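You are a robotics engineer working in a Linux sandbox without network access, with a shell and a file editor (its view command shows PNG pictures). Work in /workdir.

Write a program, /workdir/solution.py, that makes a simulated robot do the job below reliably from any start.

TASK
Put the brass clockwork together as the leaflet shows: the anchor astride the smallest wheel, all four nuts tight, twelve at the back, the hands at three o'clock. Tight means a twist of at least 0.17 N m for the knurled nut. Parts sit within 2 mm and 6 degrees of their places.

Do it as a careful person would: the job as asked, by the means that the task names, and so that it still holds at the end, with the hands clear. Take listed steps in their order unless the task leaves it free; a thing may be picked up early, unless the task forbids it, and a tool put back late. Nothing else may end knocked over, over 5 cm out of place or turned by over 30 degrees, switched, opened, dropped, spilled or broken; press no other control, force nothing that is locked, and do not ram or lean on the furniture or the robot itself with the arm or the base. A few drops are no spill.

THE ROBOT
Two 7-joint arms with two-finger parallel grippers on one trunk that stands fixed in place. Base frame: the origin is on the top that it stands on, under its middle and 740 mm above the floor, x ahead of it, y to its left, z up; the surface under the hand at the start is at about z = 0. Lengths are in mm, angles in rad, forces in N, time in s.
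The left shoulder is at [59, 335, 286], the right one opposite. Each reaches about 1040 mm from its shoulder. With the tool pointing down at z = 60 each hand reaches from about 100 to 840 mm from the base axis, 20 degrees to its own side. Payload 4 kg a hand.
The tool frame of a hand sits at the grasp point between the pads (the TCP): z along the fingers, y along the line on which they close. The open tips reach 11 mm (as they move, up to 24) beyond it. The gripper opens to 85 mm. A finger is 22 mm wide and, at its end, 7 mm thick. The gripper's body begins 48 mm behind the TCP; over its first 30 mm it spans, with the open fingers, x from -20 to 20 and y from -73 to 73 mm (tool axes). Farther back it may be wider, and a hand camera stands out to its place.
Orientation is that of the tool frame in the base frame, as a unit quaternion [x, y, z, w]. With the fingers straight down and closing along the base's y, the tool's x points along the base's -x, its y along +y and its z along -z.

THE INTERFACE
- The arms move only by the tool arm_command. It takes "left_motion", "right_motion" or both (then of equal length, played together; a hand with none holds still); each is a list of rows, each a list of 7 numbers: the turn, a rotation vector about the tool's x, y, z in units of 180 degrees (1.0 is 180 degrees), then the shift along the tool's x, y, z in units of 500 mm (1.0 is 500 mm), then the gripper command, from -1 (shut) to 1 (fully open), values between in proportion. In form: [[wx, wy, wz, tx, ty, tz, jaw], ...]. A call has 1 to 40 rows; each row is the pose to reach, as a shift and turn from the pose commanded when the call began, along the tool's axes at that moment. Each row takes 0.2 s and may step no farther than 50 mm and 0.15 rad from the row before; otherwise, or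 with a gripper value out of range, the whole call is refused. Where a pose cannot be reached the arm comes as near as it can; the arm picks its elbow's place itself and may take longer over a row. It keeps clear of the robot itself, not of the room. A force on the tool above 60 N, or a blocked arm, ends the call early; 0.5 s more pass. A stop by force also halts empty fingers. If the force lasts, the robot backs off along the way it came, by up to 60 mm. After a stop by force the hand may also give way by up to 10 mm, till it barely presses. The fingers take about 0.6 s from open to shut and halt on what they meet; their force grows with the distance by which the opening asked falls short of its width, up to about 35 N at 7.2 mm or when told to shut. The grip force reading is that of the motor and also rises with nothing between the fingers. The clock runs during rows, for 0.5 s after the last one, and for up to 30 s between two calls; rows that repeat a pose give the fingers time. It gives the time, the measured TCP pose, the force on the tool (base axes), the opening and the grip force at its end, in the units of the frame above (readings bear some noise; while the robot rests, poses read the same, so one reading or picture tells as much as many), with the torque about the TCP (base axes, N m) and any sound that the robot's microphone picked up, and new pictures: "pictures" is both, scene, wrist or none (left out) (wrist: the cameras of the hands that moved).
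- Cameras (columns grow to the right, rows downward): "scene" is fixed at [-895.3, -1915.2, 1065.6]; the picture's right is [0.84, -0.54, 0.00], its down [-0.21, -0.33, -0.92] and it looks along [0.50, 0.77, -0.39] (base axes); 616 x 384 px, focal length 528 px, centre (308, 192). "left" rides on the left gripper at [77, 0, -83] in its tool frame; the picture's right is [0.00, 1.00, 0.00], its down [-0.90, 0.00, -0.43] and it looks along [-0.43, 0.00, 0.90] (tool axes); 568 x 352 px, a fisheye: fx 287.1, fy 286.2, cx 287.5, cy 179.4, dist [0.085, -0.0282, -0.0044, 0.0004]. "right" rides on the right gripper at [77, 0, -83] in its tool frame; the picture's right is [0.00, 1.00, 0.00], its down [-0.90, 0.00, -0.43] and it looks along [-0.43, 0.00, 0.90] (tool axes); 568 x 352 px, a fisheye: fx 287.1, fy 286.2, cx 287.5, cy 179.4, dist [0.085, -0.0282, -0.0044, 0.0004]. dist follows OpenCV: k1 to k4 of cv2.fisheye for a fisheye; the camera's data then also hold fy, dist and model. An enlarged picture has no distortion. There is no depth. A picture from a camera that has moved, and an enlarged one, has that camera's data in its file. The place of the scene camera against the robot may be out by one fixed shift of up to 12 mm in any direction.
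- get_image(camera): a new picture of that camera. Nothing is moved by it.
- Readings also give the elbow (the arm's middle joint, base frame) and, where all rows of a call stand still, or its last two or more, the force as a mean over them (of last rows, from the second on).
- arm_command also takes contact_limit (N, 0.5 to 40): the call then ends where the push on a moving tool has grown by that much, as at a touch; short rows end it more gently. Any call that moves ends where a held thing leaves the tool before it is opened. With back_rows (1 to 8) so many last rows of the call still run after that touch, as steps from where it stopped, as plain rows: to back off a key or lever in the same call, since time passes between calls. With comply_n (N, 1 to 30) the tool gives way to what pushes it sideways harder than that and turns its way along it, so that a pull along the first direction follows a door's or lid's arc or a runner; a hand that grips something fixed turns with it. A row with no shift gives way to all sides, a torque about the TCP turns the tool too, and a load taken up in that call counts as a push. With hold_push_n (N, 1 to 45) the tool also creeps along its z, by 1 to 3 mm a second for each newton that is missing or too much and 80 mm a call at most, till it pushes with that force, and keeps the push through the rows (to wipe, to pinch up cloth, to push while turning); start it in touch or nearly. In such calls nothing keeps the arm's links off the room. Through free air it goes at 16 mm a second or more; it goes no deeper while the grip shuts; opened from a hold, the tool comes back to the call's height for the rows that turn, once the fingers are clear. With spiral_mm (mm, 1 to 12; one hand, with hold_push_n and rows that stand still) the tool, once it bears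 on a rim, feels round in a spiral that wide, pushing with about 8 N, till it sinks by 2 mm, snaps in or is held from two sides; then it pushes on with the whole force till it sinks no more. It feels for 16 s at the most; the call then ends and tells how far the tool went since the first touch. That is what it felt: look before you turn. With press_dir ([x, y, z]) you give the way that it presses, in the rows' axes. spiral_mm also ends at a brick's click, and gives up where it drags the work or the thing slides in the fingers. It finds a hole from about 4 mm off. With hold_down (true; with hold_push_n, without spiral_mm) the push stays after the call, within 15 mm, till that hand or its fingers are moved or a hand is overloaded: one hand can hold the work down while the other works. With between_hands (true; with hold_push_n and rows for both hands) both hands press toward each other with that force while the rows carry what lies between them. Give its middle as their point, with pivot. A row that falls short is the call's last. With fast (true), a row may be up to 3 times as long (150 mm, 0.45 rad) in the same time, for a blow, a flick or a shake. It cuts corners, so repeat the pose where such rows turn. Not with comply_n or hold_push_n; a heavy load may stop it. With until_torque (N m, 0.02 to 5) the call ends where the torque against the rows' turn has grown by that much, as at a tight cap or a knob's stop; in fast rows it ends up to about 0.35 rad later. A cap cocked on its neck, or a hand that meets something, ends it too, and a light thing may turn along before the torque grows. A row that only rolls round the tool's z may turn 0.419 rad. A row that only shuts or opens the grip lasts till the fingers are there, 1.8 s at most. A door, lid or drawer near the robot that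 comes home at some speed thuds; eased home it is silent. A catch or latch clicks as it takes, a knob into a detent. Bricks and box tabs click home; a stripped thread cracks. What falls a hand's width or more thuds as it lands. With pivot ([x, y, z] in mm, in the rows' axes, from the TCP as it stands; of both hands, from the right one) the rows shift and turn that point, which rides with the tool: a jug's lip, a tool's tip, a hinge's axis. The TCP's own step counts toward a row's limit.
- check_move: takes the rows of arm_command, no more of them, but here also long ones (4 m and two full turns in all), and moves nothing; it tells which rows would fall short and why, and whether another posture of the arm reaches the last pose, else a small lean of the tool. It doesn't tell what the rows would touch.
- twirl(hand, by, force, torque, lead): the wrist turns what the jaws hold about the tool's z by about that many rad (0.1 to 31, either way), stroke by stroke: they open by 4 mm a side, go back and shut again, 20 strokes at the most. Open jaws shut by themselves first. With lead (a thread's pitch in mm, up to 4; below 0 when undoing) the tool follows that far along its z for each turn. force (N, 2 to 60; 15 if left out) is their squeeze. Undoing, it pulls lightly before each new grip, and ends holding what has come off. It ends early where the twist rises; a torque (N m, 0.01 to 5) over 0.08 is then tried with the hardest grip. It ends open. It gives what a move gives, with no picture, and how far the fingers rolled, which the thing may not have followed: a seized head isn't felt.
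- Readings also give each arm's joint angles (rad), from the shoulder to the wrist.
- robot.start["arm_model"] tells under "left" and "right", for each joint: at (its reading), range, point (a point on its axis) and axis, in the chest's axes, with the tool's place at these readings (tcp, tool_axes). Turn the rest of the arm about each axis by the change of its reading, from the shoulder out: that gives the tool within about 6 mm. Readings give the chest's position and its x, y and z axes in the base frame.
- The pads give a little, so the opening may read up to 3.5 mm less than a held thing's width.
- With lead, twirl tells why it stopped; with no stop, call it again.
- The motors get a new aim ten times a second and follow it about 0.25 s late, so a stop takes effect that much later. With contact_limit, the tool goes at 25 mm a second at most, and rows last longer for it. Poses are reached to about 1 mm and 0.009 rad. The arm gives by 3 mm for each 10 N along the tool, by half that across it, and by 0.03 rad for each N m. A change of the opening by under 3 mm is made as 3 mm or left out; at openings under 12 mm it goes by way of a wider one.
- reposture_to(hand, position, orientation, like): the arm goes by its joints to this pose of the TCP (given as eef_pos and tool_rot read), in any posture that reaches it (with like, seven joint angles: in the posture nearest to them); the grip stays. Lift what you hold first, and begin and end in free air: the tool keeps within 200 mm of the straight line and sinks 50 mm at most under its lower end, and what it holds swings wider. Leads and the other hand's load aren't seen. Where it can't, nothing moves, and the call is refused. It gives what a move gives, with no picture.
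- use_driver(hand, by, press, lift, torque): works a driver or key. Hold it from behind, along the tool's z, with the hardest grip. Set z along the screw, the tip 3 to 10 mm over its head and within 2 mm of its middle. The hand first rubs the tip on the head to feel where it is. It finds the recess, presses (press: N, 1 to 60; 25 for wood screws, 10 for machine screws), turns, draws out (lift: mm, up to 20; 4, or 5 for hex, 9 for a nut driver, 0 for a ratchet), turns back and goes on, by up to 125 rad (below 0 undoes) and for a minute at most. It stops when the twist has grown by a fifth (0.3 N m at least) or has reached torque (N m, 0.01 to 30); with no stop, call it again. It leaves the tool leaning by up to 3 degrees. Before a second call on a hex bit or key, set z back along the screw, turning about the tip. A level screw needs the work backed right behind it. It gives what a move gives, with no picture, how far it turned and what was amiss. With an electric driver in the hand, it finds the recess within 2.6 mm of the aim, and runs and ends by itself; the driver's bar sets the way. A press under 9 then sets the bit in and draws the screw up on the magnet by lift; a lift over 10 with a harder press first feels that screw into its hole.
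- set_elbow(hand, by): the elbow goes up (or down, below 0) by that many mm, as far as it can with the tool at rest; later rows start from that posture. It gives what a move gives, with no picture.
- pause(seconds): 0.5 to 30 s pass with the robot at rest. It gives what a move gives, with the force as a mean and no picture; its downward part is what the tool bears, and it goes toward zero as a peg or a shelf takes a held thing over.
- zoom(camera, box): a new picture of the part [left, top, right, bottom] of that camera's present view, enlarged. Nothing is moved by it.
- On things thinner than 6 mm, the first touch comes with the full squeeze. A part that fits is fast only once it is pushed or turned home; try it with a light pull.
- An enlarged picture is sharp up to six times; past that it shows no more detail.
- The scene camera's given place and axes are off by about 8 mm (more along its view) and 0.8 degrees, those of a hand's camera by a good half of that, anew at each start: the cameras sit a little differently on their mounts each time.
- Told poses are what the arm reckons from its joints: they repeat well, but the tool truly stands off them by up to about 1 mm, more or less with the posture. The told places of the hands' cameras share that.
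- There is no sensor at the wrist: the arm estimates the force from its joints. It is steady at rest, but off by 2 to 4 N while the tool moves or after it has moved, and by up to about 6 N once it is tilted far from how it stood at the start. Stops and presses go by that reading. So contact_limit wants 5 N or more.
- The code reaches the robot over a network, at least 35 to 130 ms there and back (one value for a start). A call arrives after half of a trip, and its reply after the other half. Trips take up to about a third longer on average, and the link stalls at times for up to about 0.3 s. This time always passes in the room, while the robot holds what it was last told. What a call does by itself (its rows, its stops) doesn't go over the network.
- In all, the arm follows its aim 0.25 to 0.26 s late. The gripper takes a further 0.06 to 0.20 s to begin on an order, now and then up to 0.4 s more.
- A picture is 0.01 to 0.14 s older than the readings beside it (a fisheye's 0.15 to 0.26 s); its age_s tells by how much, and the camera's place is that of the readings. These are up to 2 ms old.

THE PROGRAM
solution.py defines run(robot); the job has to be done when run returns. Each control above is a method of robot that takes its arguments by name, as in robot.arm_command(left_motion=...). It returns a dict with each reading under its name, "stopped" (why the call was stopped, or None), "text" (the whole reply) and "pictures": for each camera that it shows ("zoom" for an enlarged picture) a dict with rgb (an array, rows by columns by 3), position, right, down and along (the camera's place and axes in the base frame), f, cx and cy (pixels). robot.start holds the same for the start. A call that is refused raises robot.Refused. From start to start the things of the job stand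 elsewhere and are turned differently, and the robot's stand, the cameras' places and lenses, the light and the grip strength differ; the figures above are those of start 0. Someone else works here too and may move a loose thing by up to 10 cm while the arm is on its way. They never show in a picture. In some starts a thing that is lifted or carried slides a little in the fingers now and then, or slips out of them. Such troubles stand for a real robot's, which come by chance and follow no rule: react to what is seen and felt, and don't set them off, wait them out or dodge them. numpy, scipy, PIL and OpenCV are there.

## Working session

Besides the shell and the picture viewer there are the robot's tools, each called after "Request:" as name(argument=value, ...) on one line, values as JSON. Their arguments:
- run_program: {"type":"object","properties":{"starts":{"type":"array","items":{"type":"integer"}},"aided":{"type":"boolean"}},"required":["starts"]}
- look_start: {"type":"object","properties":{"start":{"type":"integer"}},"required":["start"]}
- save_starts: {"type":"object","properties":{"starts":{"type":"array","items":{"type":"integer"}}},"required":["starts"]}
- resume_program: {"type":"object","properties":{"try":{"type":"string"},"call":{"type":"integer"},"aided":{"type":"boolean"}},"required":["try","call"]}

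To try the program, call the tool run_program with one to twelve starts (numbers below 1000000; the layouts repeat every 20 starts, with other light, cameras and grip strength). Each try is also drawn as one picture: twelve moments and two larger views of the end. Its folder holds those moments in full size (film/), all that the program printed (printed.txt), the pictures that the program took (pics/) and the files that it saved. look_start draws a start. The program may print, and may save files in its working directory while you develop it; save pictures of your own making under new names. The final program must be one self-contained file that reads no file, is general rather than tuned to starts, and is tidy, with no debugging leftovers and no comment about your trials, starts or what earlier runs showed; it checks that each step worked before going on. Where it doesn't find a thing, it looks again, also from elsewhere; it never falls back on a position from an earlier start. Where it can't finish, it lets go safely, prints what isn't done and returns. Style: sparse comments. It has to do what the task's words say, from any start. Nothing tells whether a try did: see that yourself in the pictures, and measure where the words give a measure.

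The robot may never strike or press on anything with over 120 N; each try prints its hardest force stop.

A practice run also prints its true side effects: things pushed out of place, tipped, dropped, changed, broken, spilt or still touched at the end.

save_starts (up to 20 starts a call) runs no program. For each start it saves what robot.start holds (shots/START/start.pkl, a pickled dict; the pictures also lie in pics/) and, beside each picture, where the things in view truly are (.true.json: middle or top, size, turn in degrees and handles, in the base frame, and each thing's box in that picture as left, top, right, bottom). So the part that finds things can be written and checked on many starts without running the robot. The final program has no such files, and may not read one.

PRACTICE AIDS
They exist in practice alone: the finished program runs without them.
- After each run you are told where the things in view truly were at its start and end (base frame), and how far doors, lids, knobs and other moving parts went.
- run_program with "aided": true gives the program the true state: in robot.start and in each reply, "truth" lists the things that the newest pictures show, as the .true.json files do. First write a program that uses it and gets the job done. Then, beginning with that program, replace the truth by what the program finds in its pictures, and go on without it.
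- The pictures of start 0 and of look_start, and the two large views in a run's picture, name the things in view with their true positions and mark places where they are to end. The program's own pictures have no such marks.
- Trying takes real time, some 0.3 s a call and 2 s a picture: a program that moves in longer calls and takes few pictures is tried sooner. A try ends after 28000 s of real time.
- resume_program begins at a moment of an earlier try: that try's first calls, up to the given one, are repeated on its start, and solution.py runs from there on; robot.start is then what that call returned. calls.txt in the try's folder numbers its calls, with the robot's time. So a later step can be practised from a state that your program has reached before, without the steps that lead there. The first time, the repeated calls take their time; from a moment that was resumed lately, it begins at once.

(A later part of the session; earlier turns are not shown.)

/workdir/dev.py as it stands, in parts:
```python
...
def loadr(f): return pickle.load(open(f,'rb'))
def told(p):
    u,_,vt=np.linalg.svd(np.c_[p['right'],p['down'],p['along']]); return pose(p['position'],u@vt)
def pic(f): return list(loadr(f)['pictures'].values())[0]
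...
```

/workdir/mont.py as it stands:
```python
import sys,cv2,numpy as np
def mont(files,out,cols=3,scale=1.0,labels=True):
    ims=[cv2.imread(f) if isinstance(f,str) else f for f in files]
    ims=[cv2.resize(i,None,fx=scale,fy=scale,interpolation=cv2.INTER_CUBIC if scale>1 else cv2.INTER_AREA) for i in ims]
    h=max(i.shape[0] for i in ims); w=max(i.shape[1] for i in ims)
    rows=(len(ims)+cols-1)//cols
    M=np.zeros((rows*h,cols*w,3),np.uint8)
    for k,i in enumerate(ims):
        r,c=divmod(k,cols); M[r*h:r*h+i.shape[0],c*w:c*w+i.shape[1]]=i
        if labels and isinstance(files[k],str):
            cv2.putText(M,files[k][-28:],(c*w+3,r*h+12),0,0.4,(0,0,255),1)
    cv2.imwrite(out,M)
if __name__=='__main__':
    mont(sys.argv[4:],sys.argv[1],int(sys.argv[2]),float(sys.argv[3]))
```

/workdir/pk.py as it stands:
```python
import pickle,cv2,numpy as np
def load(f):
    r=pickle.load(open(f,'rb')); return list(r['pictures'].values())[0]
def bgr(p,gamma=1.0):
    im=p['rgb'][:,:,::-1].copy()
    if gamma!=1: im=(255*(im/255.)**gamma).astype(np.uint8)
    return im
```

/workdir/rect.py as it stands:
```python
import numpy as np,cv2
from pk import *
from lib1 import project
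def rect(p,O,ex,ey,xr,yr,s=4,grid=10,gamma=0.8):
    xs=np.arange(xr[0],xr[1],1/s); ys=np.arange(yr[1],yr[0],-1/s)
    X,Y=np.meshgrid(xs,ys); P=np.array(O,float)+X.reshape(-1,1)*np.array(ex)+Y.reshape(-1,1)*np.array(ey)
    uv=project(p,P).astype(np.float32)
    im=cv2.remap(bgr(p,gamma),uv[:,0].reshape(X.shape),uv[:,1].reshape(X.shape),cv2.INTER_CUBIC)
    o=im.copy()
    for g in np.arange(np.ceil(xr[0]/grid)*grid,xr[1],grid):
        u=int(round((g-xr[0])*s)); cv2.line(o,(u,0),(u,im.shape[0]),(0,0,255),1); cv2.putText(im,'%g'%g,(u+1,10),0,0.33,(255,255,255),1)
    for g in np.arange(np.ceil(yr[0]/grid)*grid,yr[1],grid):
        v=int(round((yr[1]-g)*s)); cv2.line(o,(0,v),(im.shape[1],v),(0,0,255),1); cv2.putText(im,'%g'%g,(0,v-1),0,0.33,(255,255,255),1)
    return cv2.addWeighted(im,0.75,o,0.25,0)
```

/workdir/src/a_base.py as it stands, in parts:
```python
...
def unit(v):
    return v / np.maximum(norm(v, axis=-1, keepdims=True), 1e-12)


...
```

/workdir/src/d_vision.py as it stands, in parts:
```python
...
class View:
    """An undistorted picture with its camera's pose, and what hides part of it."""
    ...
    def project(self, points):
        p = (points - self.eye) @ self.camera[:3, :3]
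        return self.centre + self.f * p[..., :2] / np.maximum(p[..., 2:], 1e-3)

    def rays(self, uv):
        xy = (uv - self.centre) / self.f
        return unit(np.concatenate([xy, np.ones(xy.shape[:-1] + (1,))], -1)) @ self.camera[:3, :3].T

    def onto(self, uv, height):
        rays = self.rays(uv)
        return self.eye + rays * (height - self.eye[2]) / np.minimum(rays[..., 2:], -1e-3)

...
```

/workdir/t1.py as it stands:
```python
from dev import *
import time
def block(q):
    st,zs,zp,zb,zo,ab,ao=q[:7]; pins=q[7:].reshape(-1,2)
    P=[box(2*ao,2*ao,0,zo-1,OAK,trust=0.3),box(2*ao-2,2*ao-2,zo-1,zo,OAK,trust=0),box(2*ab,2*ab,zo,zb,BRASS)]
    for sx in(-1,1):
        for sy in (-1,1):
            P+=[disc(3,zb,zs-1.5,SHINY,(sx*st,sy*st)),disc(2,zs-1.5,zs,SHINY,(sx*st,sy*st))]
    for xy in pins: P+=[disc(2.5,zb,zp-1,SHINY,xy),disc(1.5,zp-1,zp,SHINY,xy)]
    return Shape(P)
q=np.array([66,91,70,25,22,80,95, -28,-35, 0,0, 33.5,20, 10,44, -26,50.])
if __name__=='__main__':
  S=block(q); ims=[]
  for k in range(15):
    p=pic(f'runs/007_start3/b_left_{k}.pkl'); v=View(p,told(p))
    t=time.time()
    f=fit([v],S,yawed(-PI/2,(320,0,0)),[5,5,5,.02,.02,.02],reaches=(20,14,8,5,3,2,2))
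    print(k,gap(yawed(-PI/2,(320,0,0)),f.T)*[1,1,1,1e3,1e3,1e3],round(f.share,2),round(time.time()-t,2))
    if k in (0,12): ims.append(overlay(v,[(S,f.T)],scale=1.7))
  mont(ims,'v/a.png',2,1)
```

View /workdir/v/a.png

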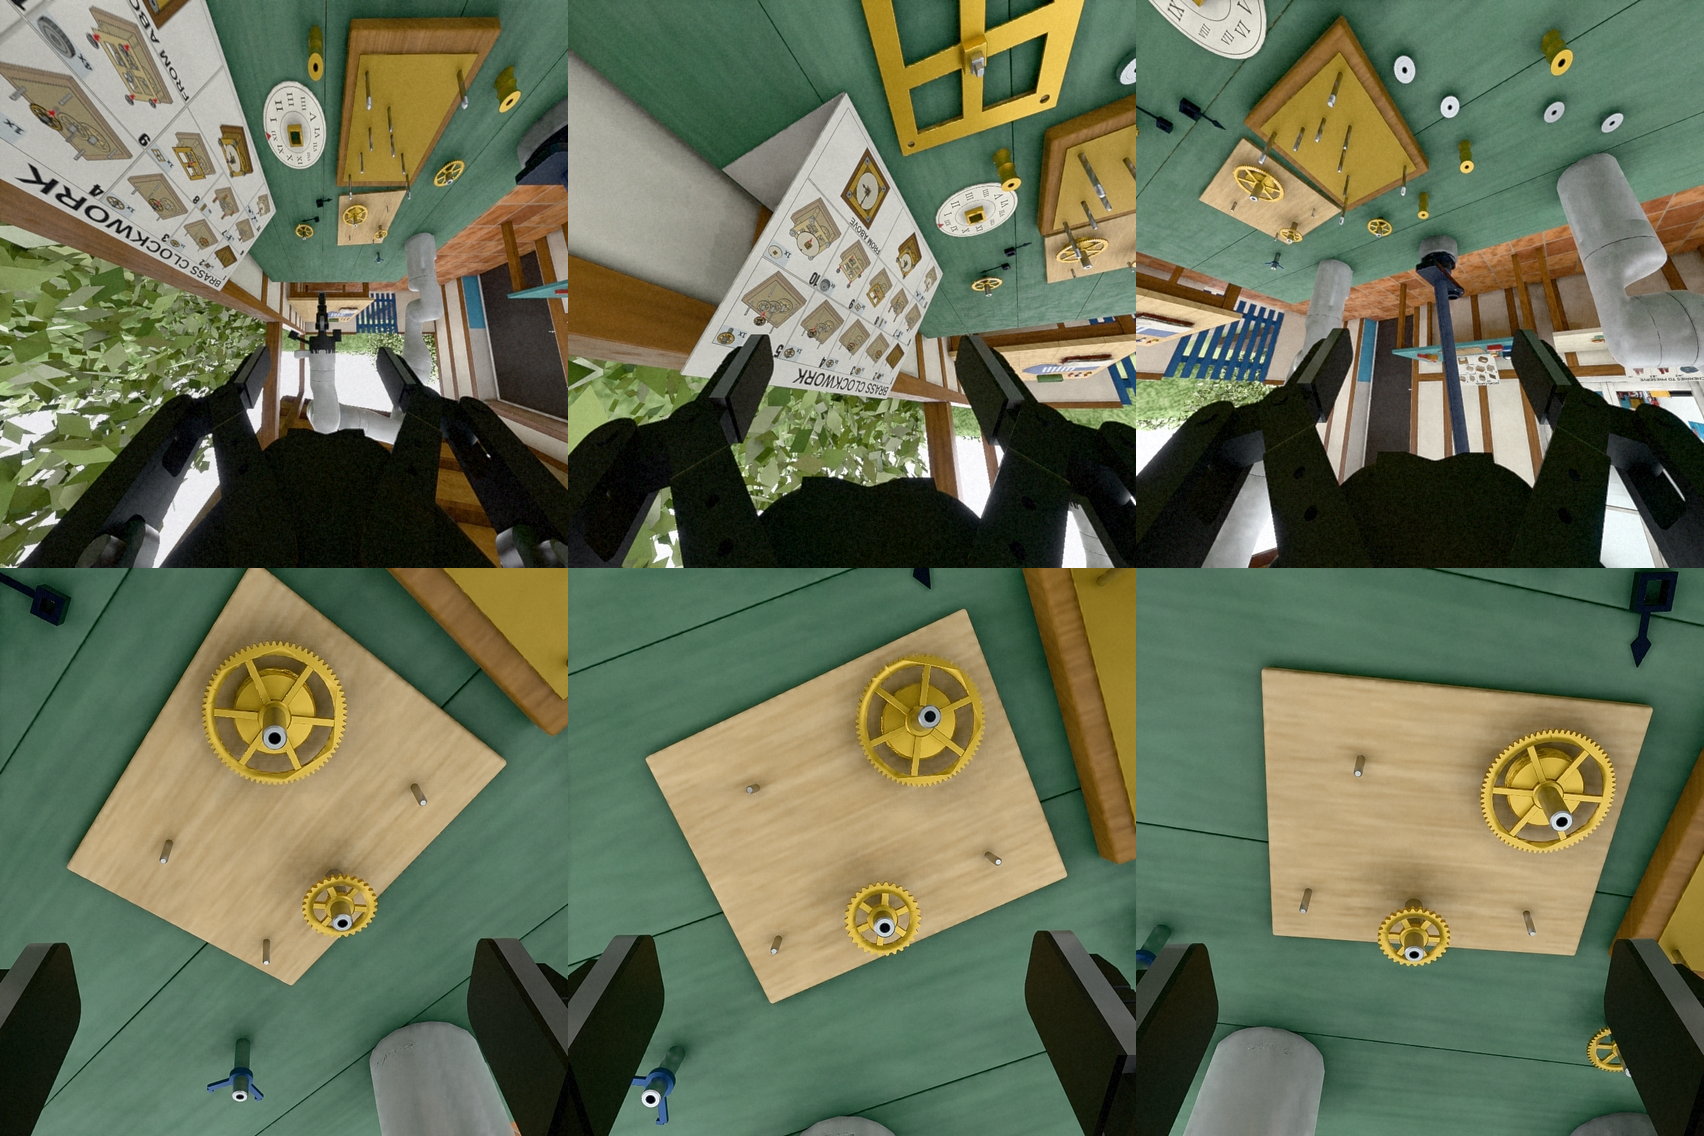

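```bash
cd /workdir; cat t3.py; cat geo.py; python - <<'E'
from dev import *
m=loadr('v/mounts3.pkl'); print(m)
def tri(obs):
    A=np.zeros((3,3)); b=np.zeros(3)
    for v,uv in obs:
        d=v.rays(np.array(uv,float)); M=np.eye(3)-np.outer(d,d); A+=M; b+=M@v.eye
    P=np.linalg.solve(A,b); return P,[np.round(v.project(P)-uv,1).tolist() for v,uv in obs]
V=[View(p,told(p)@m['left']) for p in (pic('runs/008_start3/tray_%d.pkl'%k) for k in range(3))]
o=lambda k,u,v:(V[k],(u-568*k,v-568))
for n,obs in dict(c0=[o(0,506,763),o(1,1067,875)],c1=[o(0,290,985),o(1,772,1002),o(2,1273,935)],c2=[o(0,67,866),o(1,645,759),o(2,1262,668)],c3=[o(1,965,609),o(2,1652,707)],
  p0=[o(0,422,802),o(1,997,861),o(2,1531,931)],p1=[o(0,266,961),o(1,774,951),o(2,1304,908)],p2=[o(0,164,859),o(1,750,790),o(2,1358,772)],g=[o(0,274,738),o(1,929,716),o(2,1561,821)],e=[o(0,342,922),o(1,884,927),o(2,1414,954)]).items(): print(n,*tri(obs))
E
```

```text
from geo import *
from t1 import block
q,Ts=pickle.load(open('v/blockfit.pkl','rb'))
S=block(q); B=yawed(-PI/2,(320,0,0))
mounts={}
for n,h in enumerate(('left','right')):
    C=[told(pic(f'runs/007_start3/b_{h}_{k}.pkl')) for k in range(15)]
    T=Ts[15*n:15*n+15]
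    def res(x):
        X=pose(x[:3],x[3:6]); Bk=nudged(B,x[6:]); out=[]
        for c,t in zip(C,T):
            m=c@X@inv(c)@t
            g=gap(Bk,m); g[:3]+=np.cross(g[3:],[0,0,50]); out.append(g*[1,1,1,100,100,100])
        return np.concatenate(out)
    r=least_squares(res,np.zeros(12)); print(h,r.x*([1,1,1,1e3,1e3,1e3]*2)); print((res(r.x).reshape(-1,6)*[1,1,1,10,10,10]))
    mounts[h]=pose(r.x[:3],r.x[3:6])
pickle.dump(mounts,open('v/mounts3.pkl','wb'))
ims=[]
for f in ('stud_25','stud_90'):
    p=pic(f'runs/005_start3/{f}.pkl'); v=View(p,told(p)@mounts['right'])
    F=fit([v],S,B,[1,1,1,.002,.002,.002],reaches=(14,8,5,3,2,2)); print(gap(B,F.T))
    ims.append(overlay(v,[(S,F.T)],1.5))
mont(ims,'v/a.png',2,1)
from dev import *
from scipy.spatial import cKDTree
def refine(make,q,fixed,views,Ts,spread,others=None,rounds=(4,3,2,2,2,2),names=None,qs=2.0,shared=False,spacing=4):
    """joint fit of dimensions q and one pose per view (or one shared)"""
    q=np.array(q,float); free=[i for i in range(len(q)) if i not in fixed]; nq=len(free); Ts=list(Ts); T0=list(Ts); q0=q.copy()
    for reach in rounds:
        S=make(q); Sd=[]
        for i in free:
            qq=q.copy(); qq[i]+=1e-3; Sd.append(make(qq))
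        data=[]
        for k,v in enumerate(views):
            T=Ts[0 if shared else k]
            local,normal,trust,p0,p1=v.edge_points(S,T,others[k] if others else (),spacing)
            P=carry(T,local); uv=v.project(P); off,st=v.find_edges(uv,normal,p0,p1,reach)
            depth=(P-v.eye)@v.camera[:3,2]
            pull=(np.c_[v.f*normal,-((uv-v.centre)*normal).sum(1)]/depth[:,None])@v.camera[:3,:3].T
            Jq=np.zeros((len(P),nq)); eye=carry(inv(T),v.eye); sc=norm(carry(T,S.middle)-v.eye)/v.f
            for j,s in enumerate(Sd):
                e=s.edges(eye,spacing*sc)[0]; d,i=cKDTree(e).query(local)
                dl=np.where(d[:,None]<5e-3,e[i]-local,0)/1e-3
                Jq[:,j]=((dl@T[:3,:3].T)*pull).sum(1)
            data.append((off,trust*st,Jq,np.c_[pull,np.cross(P-T[:3,3],pull)]))
        n=nq+6*len(Ts); x=np.zeros(n)
        for width in (1.3*reach,reach,max(1.2,.6*reach),max(1.2,.5*reach)):
            H=np.zeros((n,n)); g=np.zeros(n); E=[]
            H[range(nq),range(nq)]+=1/qs**2; g[:nq]+=(q0-q)[free]/qs**2
            for k in range(len(Ts)):
                i=nq+6*k+np.arange(6); H[i,i]+=1/np.square(spread); g[i]+=gap(Ts[k],T0[k])/np.square(spread)
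            for k,(off,w,Jq,Jp) in enumerate(data):
                idx=np.r_[np.arange(nq),nq+6*(0 if shared else k)+np.arange(6)]; J=np.c_[Jq,Jp]
                e=off-J@x[idx]; ww=w*np.maximum(0,1-(e/width)**2)**2
                H[np.ix_(idx,idx)]+=J.T@(J*ww[:,None]); g[idx]+=J.T@(ww*off); E.append(np.c_[e,w])
            x=np.linalg.solve(H,g)
        q[free]+=x[:nq]; Ts=[nudged(T,x[nq+6*k:nq+6*k+6]) for k,T in enumerate(Ts)]
    E=np.vstack(E); print('median abs px',np.median(np.abs(E[E[:,1]>.2,0])).round(2))
    sd=np.zeros(len(q)); sd[free]=np.sqrt(np.diag(inv(H))[:nq])
    print(' '.join(f"{names[i] if names else i}={q[i]:.2f}({sd[i]:.2f})" for i in range(len(q))))
    return q,Ts
{'left': array([[ 1.  , -0.01,  0.01,  0.  ],
       [ 0.01,  1.  ,  0.01,  1.52],
       [-0.01, -0.01,  1.  , -2.03],
       [ 0.  ,  0.  ,  0.  ,  1.  ]]), 'right': array([[ 1.  , -0.  , -0.01, -1.36],
       [ 0.  ,  1.  , -0.  ,  1.02],
       [ 0.01,  0.  ,  1.  , -4.01],
       [ 0.  ,  0.  ,  0.  ,  1.  ]])}
c0 [222.94 118.36   7.39] [[0.2, 0.1], [-0.2, -0.1]]
c1 [205.19 331.9    8.11] [[0.5, 0.2], [-0.9, 0.1], [0.7, -0.3]]
c2 [383.41 348.81   3.49] [[0.1, -0.1], [0.4, -0.5], [-0.9, 0.4]]
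c3 [401.71 132.36   3.18] [[-0.0, 0.0], [0.1, -0.0]]
p0 [253.06 163.83  27.37] [[-0.1, -0.6], [-0.5, 0.1], [0.1, 0.5]]
p1 [245.18 311.76  27.01] [[0.1, -0.7], [0.2, -0.9], [-1.2, 1.2]]
p2 [343.23 289.58  26.94] [[-0.1, -0.2], [0.2, -0.2], [-0.4, 0.3]]
g [347.88 181.93  57.28] [[-0.2, -0.1], [0.1, 0.1], [0.0, 0.0]]
e [246.69 240.84  57.05] [[-0.0, 0.3], [0.4, -0.1], [-0.1, -0.3]]
```

```bash
cd /workdir; python - <<'E'
from mont import mont
import cv2
ims=[]
for s in range(20):
    im=cv2.imread(f'shots/{s}/pics/000_scene.png'); cv2.putText(im,str(s),(130,60),0,0.8,(0,0,255),2); ims.append(im[30:330,120:520])
mont(ims,'v/a.png',5,1.0)
E
```

```text
(no output)
```

View /workdir/v/a.png

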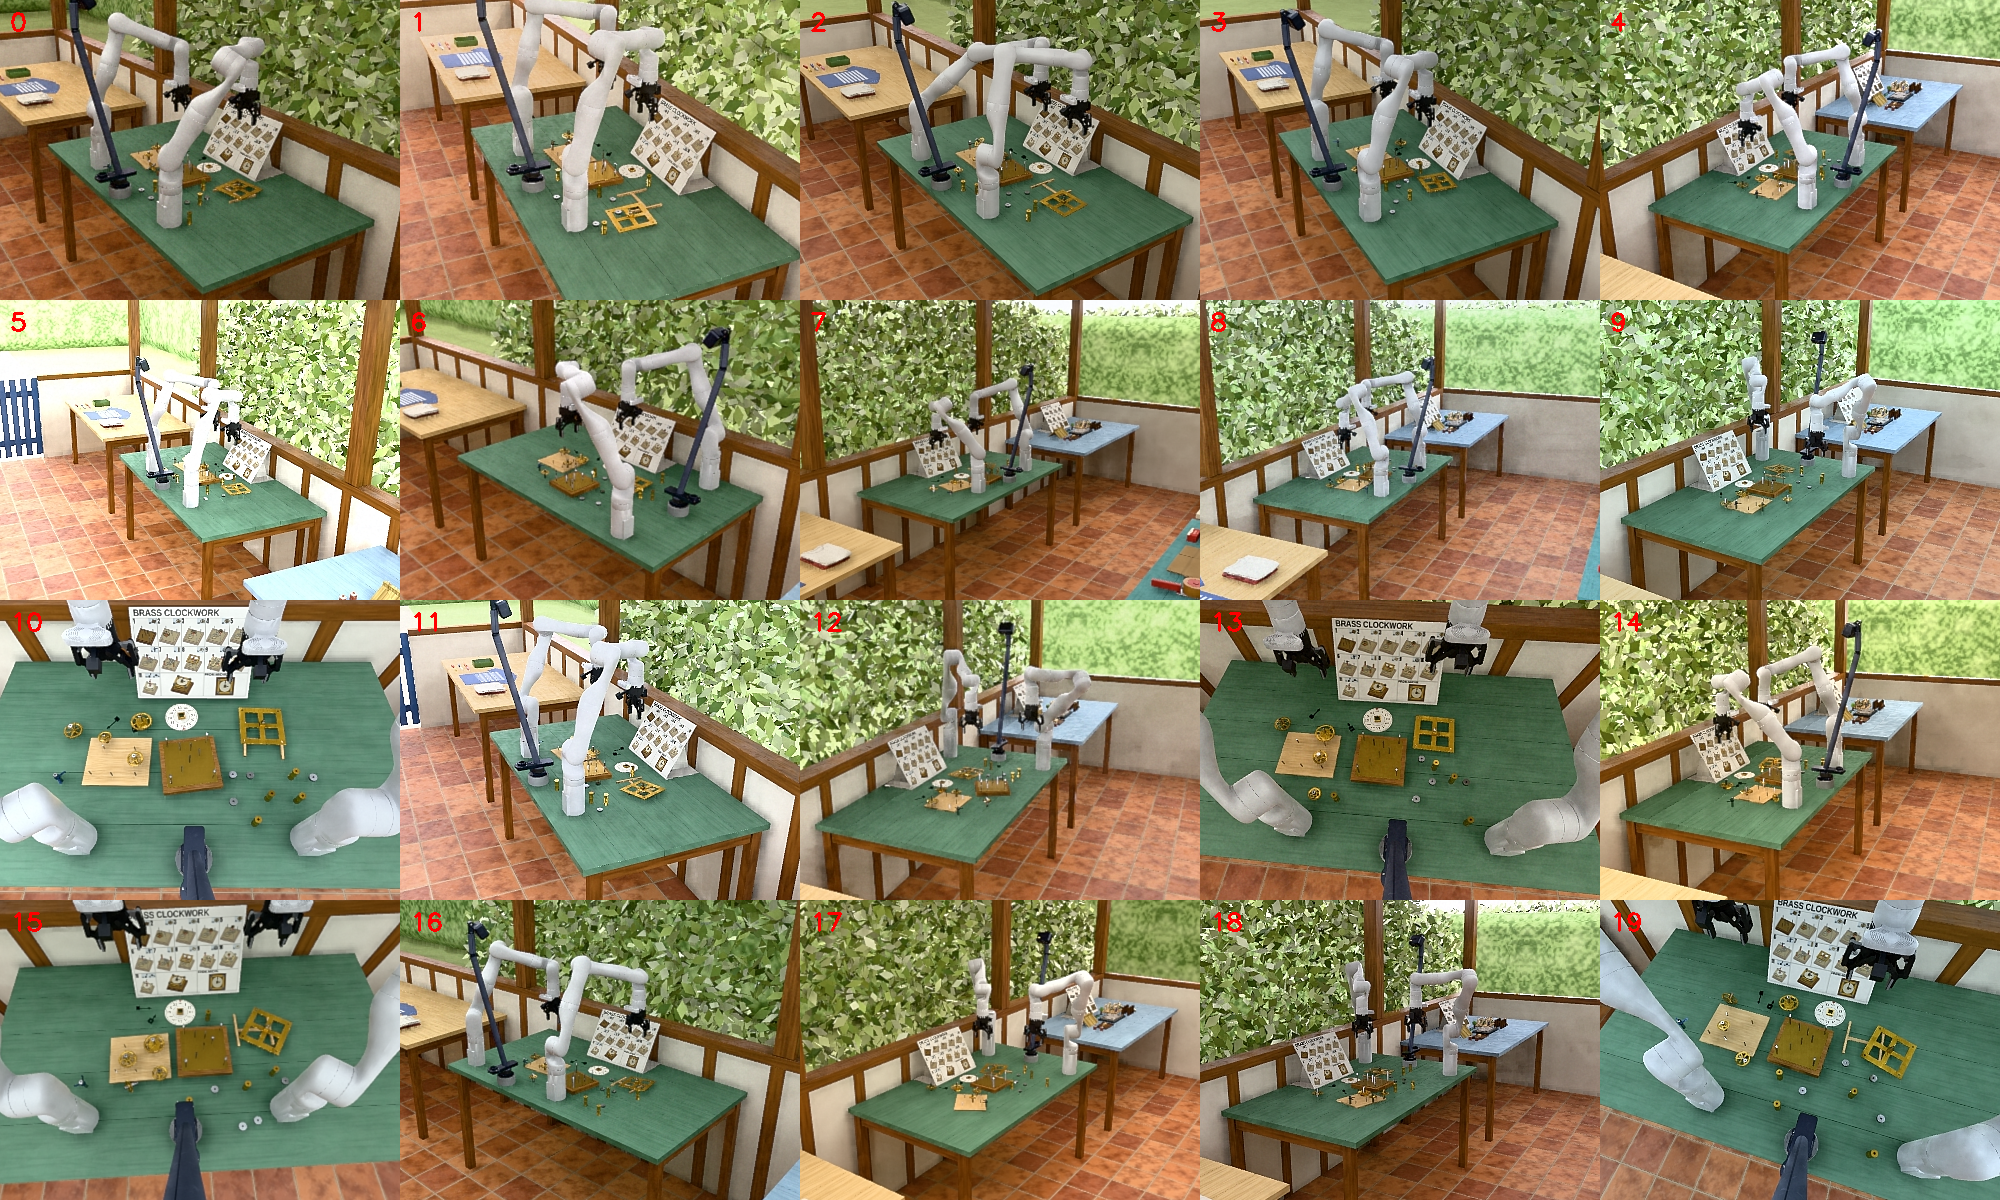

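```bash
cd /workdir; python - <<'E'
from dev import *
m=loadr('v/mounts3.pkl')
def tri(obs):
    A=np.zeros((3,3)); b=np.zeros(3)
    for v,uv in obs:
        d=v.rays(np.array(uv,float)); M=np.eye(3)-np.outer(d,d); A+=M; b+=M@v.eye
    P=np.linalg.solve(A,b); return P,[np.round(v.project(P)-uv,1).tolist() for v,uv in obs]
W,L,P=[View(p,told(p)@m['right']) for p in (pic('runs/009_start3/%s.pkl'%k) for k in ('wide0','leaf','pole'))]
print(W.eye,L.eye,P.eye)
for n,uv in dict(br=(279,93),bl=(375,270),foot=(155,168)).items(): print(n,L.onto(np.array(uv,float),0))
print('bl',tri([(W,(275,210)),(L,(375,270))]))
print('tl',tri([(W,(223,290)),(L,(342,400))]))
br=L.onto(np.array([279,93.]),0); bl=L.onto(np.array([375,270.]),0)
d=L.rays(np.array([117,372.])); e=unit(bl-br); t=((br-L.eye)@e)/(d@e); print('tr',L.eye+t*d)
print('pole foot',[P.onto(np.array(uv,float),0) for uv in ((1420-1136,243),(1457-1136,243),(1438-1136,235))])
print('base',[P.onto(np.array(uv,float),0) for uv in ((1557-1136,175),(1615-1136,165),(1585-1136,153))])
# colour statistics
for s in range(20):
    st=loadr(f'shots/{s}/start.pkl'); out=[]
    for h in ('left','right'):
        rgb=st['pictures'][h]['rgb'].astype(np.float32)/255; hsv=cv2.cvtColor(rgb,cv2.COLOR_RGB2HSV)
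        g=(hsv[...,0]>95)&(hsv[...,0]<190)&(hsv[...,1]>.15)&(hsv[...,2]>.2); g[200:]=0
        b=(hsv[...,0]>40)&(hsv[...,0]<62)&(hsv[...,1]>.6)&(hsv[...,2]>.3); b[200:]=0
        w=(hsv[...,1]<.2)&(hsv[...,2]>.6); w[200:]=0
        f=lambda k:(np.median(rgb[k],0)*255).astype(int).tolist() if k.sum()>50 else None
        out+=[f(g),f(b),f(w)]
    print(s,*out)
E
```

```text
[ 452.98 -229.42  410.97] [ 503.94 -361.56  292.32] [ 452.26 -218.25  364.31]
br [ 589.56 -234.15    0.  ]
bl [589.31 183.06   0.  ]
foot [ 780.49 -238.44    0.  ]
bl (array([592.39, 187.26,  -1.17]), [[0.8, -0.3], [-1.0, 0.7]])
tl (array([674.61, 110.29, 282.18]), [[4.1, -2.9], [-4.3, 5.0]])
tr [ 744.92 -234.06  262.42]
pole foot [array([32.26, 36.82,  0.  ]), array([-15.56, -49.24,   0.  ]), array([ 38.77, -19.93,   0.  ])]
base [array([  86.65, -287.41,    0.  ]), array([  59.67, -376.69,    0.  ]), array([ 110.88, -329.33,   -0.  ])]
0 [93, 127, 98] [165, 127, 36] [235, 228, 209] [97, 129, 101] [172, 131, 38] [230, 223, 207]
1 [119, 147, 110] [132, 108, 28] [254, 235, 212] [108, 134, 101] [114, 90, 33] [229, 211, 190]
2 [102, 137, 107] [166, 128, 43] [244, 238, 220] [128, 173, 135] [227, 180, 67] [255, 255, 243]
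3 [92, 131, 105] [162, 130, 43] [226, 228, 214] [93, 129, 104] [169, 132, 41] [226, 224, 210]
4 [87, 128, 112] [168, 140, 57] [220, 228, 231] [85, 124, 107] [161, 132, 51] [214, 220, 221]
5 [118, 165, 136] [202, 163, 62] [252, 254, 244] [118, 169, 138] [213, 176, 72] [231, 239, 225]
6 [87, 119, 94] [161, 122, 34] [217, 210, 196] [94, 128, 102] [190, 148, 52] [231, 225, 213]
7 [95, 127, 95] [194, 150, 46] [234, 225, 202] [105, 134, 101] [208, 152, 37] [255, 243, 220]
8 [115, 161, 137] [199, 162, 68] [252, 253, 249] [136, 177, 146] [254, 201, 81] [255, 254, 250]
9 [116, 154, 124] [167, 127, 40] [223, 215, 201] [123, 162, 132] [230, 179, 72] [254, 251, 238]
10 [114, 171, 156] [168, 147, 59] [230, 226, 194] [118, 161, 140] [207, 165, 61] [253, 251, 247]
11 [130, 186, 159] [217, 184, 82] [254, 255, 254] [103, 136, 116] [181, 139, 50] [203, 196, 191]
12 [100, 132, 101] [193, 146, 39] [241, 225, 207] [85, 115, 89] [166, 126, 35] [213, 204, 190]
13 [109, 144, 111] [204, 157, 50] [255, 254, 234] [96, 125, 95] [182, 137, 38] [231, 219, 200]
14 [93, 129, 97] [169, 134, 41] [221, 219, 199] [111, 145, 108] [204, 155, 44] [252, 240, 215]
15 [121, 169, 139] [210, 173, 70] [254, 255, 253] [104, 144, 117] [201, 163, 64] [241, 241, 230]
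16 [98, 139, 110] [190, 154, 59] [243, 243, 225] [98, 143, 119] [179, 145, 38] [236, 244, 238]
17 [116, 144, 111] [165, 122, 21] [229, 212, 193] [106, 133, 107] [188, 138, 33] [233, 219, 206]
18 [87, 121, 98] [160, 123, 32] [217, 211, 202] [82, 113, 91] [169, 131, 44] [216, 209, 201]
19 [105, 139, 107] [181, 139, 49] [236, 224, 204] [125, 167, 133] [215, 167, 60] [253, 251, 235]
```

```bash
cd /workdir; python - <<'E'
from mont import mont
import cv2
ims=[]
for s in (1,2,5,7,10,13,15,17,18,19):
  for h in ('left','right'):
    im=cv2.imread(f'shots/{s}/pics/000_{h}.png'); cv2.putText(im,str(s),(10,30),0,0.8,(0,0,255),2); ims.append(im[:260,40:540])
mont(ims,'v/a.png',4,1.0)
E
```

```text
(no output)
```

View /workdir/v/a.png

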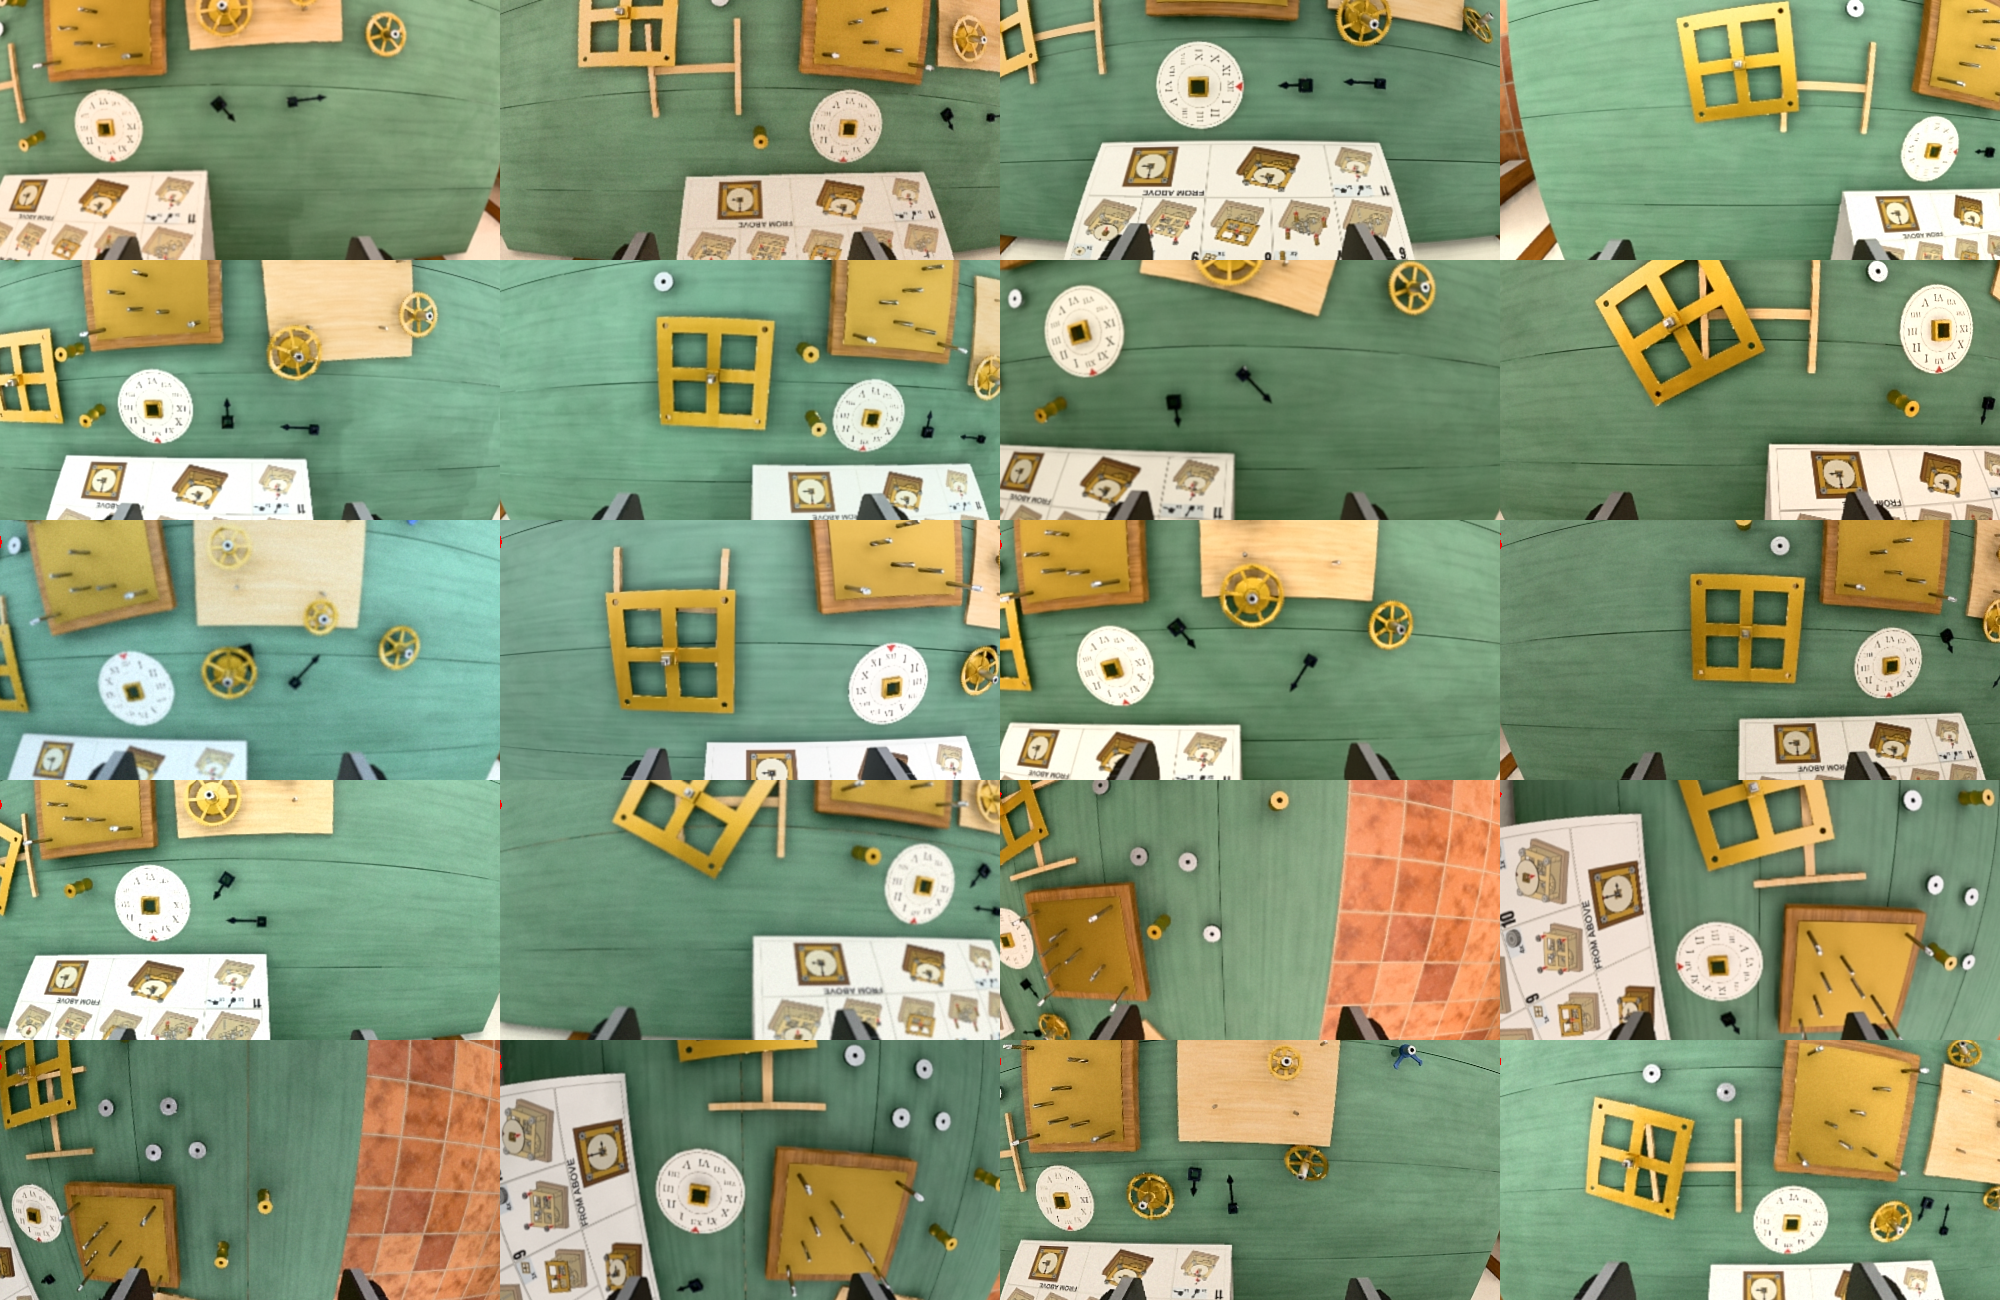

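```bash
cd /workdir; for f in t1 t4 t5 t6 t7 t8 t9; do echo "## $f"; grep -n -A9 "^def " $f.py | grep -v "^--" | cut -c1-330 | grep -E "disc|box|def " ; done; python - <<'E'
from dev import *
st=loadr('shots/3/start.pkl'); print(st.keys()); print(st['arm_model']['left']); print({k:v for k,v in st['pictures']['left'].items() if k!='rgb'})
p=pic('runs/008_start3/nut_0.pkl'); print({k:v for k,v in p.items() if k!='rgb'})
E
```

```text
## t1
3:def block(q):
5-    P=[box(2*ao,2*ao,0,zo-1,OAK,trust=0.3),box(2*ao-2,2*ao-2,zo-1,zo,OAK,trust=0),box(2*ab,2*ab,zo,zb,BRASS)]
8-            P+=[disc(3,zb,zs-1.5,SHINY,(sx*st,sy*st)),disc(2,zs-1.5,zs,SHINY,(sx*st,sy*st))]
9-    for xy in pins: P+=[disc(2.5,zb,zp-1,SHINY,xy),disc(1.5,zp-1,zp,SHINY,xy)]
## t4
4:def getp(f,h):
8:def getv(f,h):
## t5
2:def tube(bore=3.05): return [disc(6,0,49,SHINY,bore=bore),disc(5,49,50,SHINY,bore=bore)]
3:def wheel(R,drum=False):
4-    def make(q):
6-        P=tube(bore)+[disc(R-1.1,z0,z1,BRASS,bore=rin,rim=0.05),disc(hr,h0,h1-.8,BRASS),disc(hr-.8,h1-.8,h1,BRASS)]
7-        P+=[box(2*rin+2,sw,s0,s1,BRASS,turn=k*PI/3) for k in range(3)]
8-        if drum: P+=[disc(dr,1,dz,BRASS)]
## t6
3:def gp(f):
## t7
3:def views(n,h):
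8:def run(n,h,mk,q,names,T,fixed=(),show=(0,2),V=None):
15:def tube(top=50,bore=3.03): return [disc(6,0,top-1,SHINY,bore=bore),disc(5,top-1,top,SHINY,bore=bore)]
16:def wheel(R,drum=False):
17-    def make(q):
19-        P=tube(top)+[disc(R-1.1,z0,z1,BRASS,bore=rin,rim=0.0),disc(hr,h0,h1-1,BRASS),disc(hr-1,h1-1,h1,BRASS)]
20-        P+=[box(2*rin+2,sw,s0,s1,BRASS,turn=k*PI/3) for k in range(3)]
21-        if drum: P+=[disc(dr,1,dz,BRASS)]
## t8
4:def anchor(q):
6-    P=tube()+[disc(hr,h0,h1,BLUE)]
8-        P+=[box(L,w,z0,z1,BLUE,(L/2*np.cos(ang/50),s*L/2*np.sin(ang/50)),s*ang/50),box(pl,pw,z0,z1,BLUE,(px,s*py),s*pa/50)]
17:def pillar(q):
19-    return Shape([disc(r,f2,51,BRASS,bore=bore),disc(r,0,f1,BRASS,bore=bore),disc(rw,f1,f2,BRASS,bore=bore),disc(rm,m0,m1,BRASS,bore=bore)])
21:def nut(q):
23-    return Shape([disc(r,0,h,WHITE,bore=bore)])
25:def dial(q):
27-    return Shape([disc(r,0,h,WHITE,bore=9),box(a,a,0,H,BRASS,bore=b)])
## t9
3:def plate(q):
5-    P=[box(a,a,0,h,BRASS,bore=win),box(win+2,bar,0,h,BRASS),box(bar,win+2,0,h,BRASS),box(p0,p0,h,z0,BRASS),box(p1,p1,z0,z1,SHINY),box(p2,p2,z1,z2,SHINY)]
7-        for sy in (-1,1): P+=[disc(hr,0,h+.02,DARK,(sx*hx,sy*hx))]
10:def hand(q):
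12-    return Shape([box(a,a,0,H,DARK,bore=b),box(w,L-a/2,z0,z1,DARK,(0,(L+a/2)/2)),box(d,d,z0,z1,DARK,(0,dy),PI/4,trust=.1)])
15:def block(q):
17-    P=[box(2*ao,2*ao,0,zo-1,OAK,trust=0.1),box(2*ao-2,2*ao-2,zo-1,zo,OAK,trust=0),box(2*ab,2*ab,zo,zb,BRASS)]
20-            P+=[disc(Rs,zb,zs-cs,SHINY,(sx*st,sy*st)),disc(rs,zs-cs,zs,SHINY,(sx*st,sy*st))]
21-    for xy in pins: P+=[disc(Rp,zb,zp-cp,SHINY,xy),disc(rp,zp-cp,zp,SHINY,xy)]
dict_keys(['stopped', 'text', 'time', 'left_eef_pos', 'left_tool_rot', 'left_wrist_force', 'left_moment', 'left_grip_width', 'left_finger_force', 'left_joint angles', 'left_elbow', 'right_eef_pos', 'right_tool_rot', 'right_wrist_force', 'right_moment', 'right_grip_width', 'right_finger_force', 'right_joint angles', 'right_elbow', 'chest position', 'chest axes', 'pictures', 'arm_model'])
{'at': [-0.10559, 0.21555, -0.53878, 1.70431, 0.11554, 1.25297, 2.68309], 'range': [[-3.05433, 3.05433], [-2.19911, 2.19911], [-3.05433, 3.05433], [0.03491, 2.53073], [-3.05433, 3.05433], [-2.04204, 2.04204], [-3.05433, 3.05433]], 'point': [[60.0, 330.0, -128.3], [59.4, 335.3, 0.0], [103.5, 346.4, 205.5], [145.7, 345.4, 411.8], [320.6, 251.8, 347.4], [410.7, 207.1, 314.4], [410.7, 206.8, 146.9]], 'axis': [[0.0, 0.0, -1.0], [-0.1054, 0.9944, 0.0], [0.2127, 0.0226, 0.9769], [0.408, 0.9064, -0.1098], [0.8517, -0.4211, -0.3119], [0.4432, 0.8964, -0.0003], [0.0003, -0.0005, -1.0]], 'slides': [False, False, False, False, False, False, False], 'tcp': [410.7, 206.8, 4.9], 'tool_axes': [[-1.0, 0.0006, -0.0003], [0.0006, 1.0, -0.0005], [0.0003, -0.0005, -1.0]]}
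{'position': array([333.4, 206.8, 373.7]), 'right': array([0., 1., 0.]), 'down': array([ 0.9 , -0.  ,  0.43]), 'along': array([ 0.43, -0.  , -0.9 ]), 'f': 287.1, 'cx': 287.5, 'cy': 179.4, 'fy': 286.2, 'dist': array([ 0.09, -0.03, -0.  ,  0.  ]), 'model': 'fisheye', 'age_s': 0.244}
{'position': array([ 333.4, -305.1,  154.2]), 'right': array([-1.  ,  0.09,  0.  ]), 'down': array([0.06, 0.64, 0.77]), 'along': array([ 0.06,  0.76, -0.64]), 'f': 1706.5, 'cx': 288.0, 'cy': 284.2, 'age_s': 0.196}
```

```bash
cd /workdir; python - <<'E'
from rect import *
from mont import mont
import pickle
ims=[]
for s,h,c in ((1,'right',(400,-260)),(7,'right',(400,-130)),(19,'right',(410,-130)),(10,'left',(310,250)),(19,'left',(350,330)),(13,'left',(330,300))):
    p=pickle.load(open(f'shots/{s}/start.pkl','rb'))['pictures'][h]
    ims.append(rect(p,(*c,8),(1,0,0),(0,1,0),(-140,140),(-140,140),2.2,20))
mont(ims,'v/a.png',3)
E
```

```text
(no output)
```

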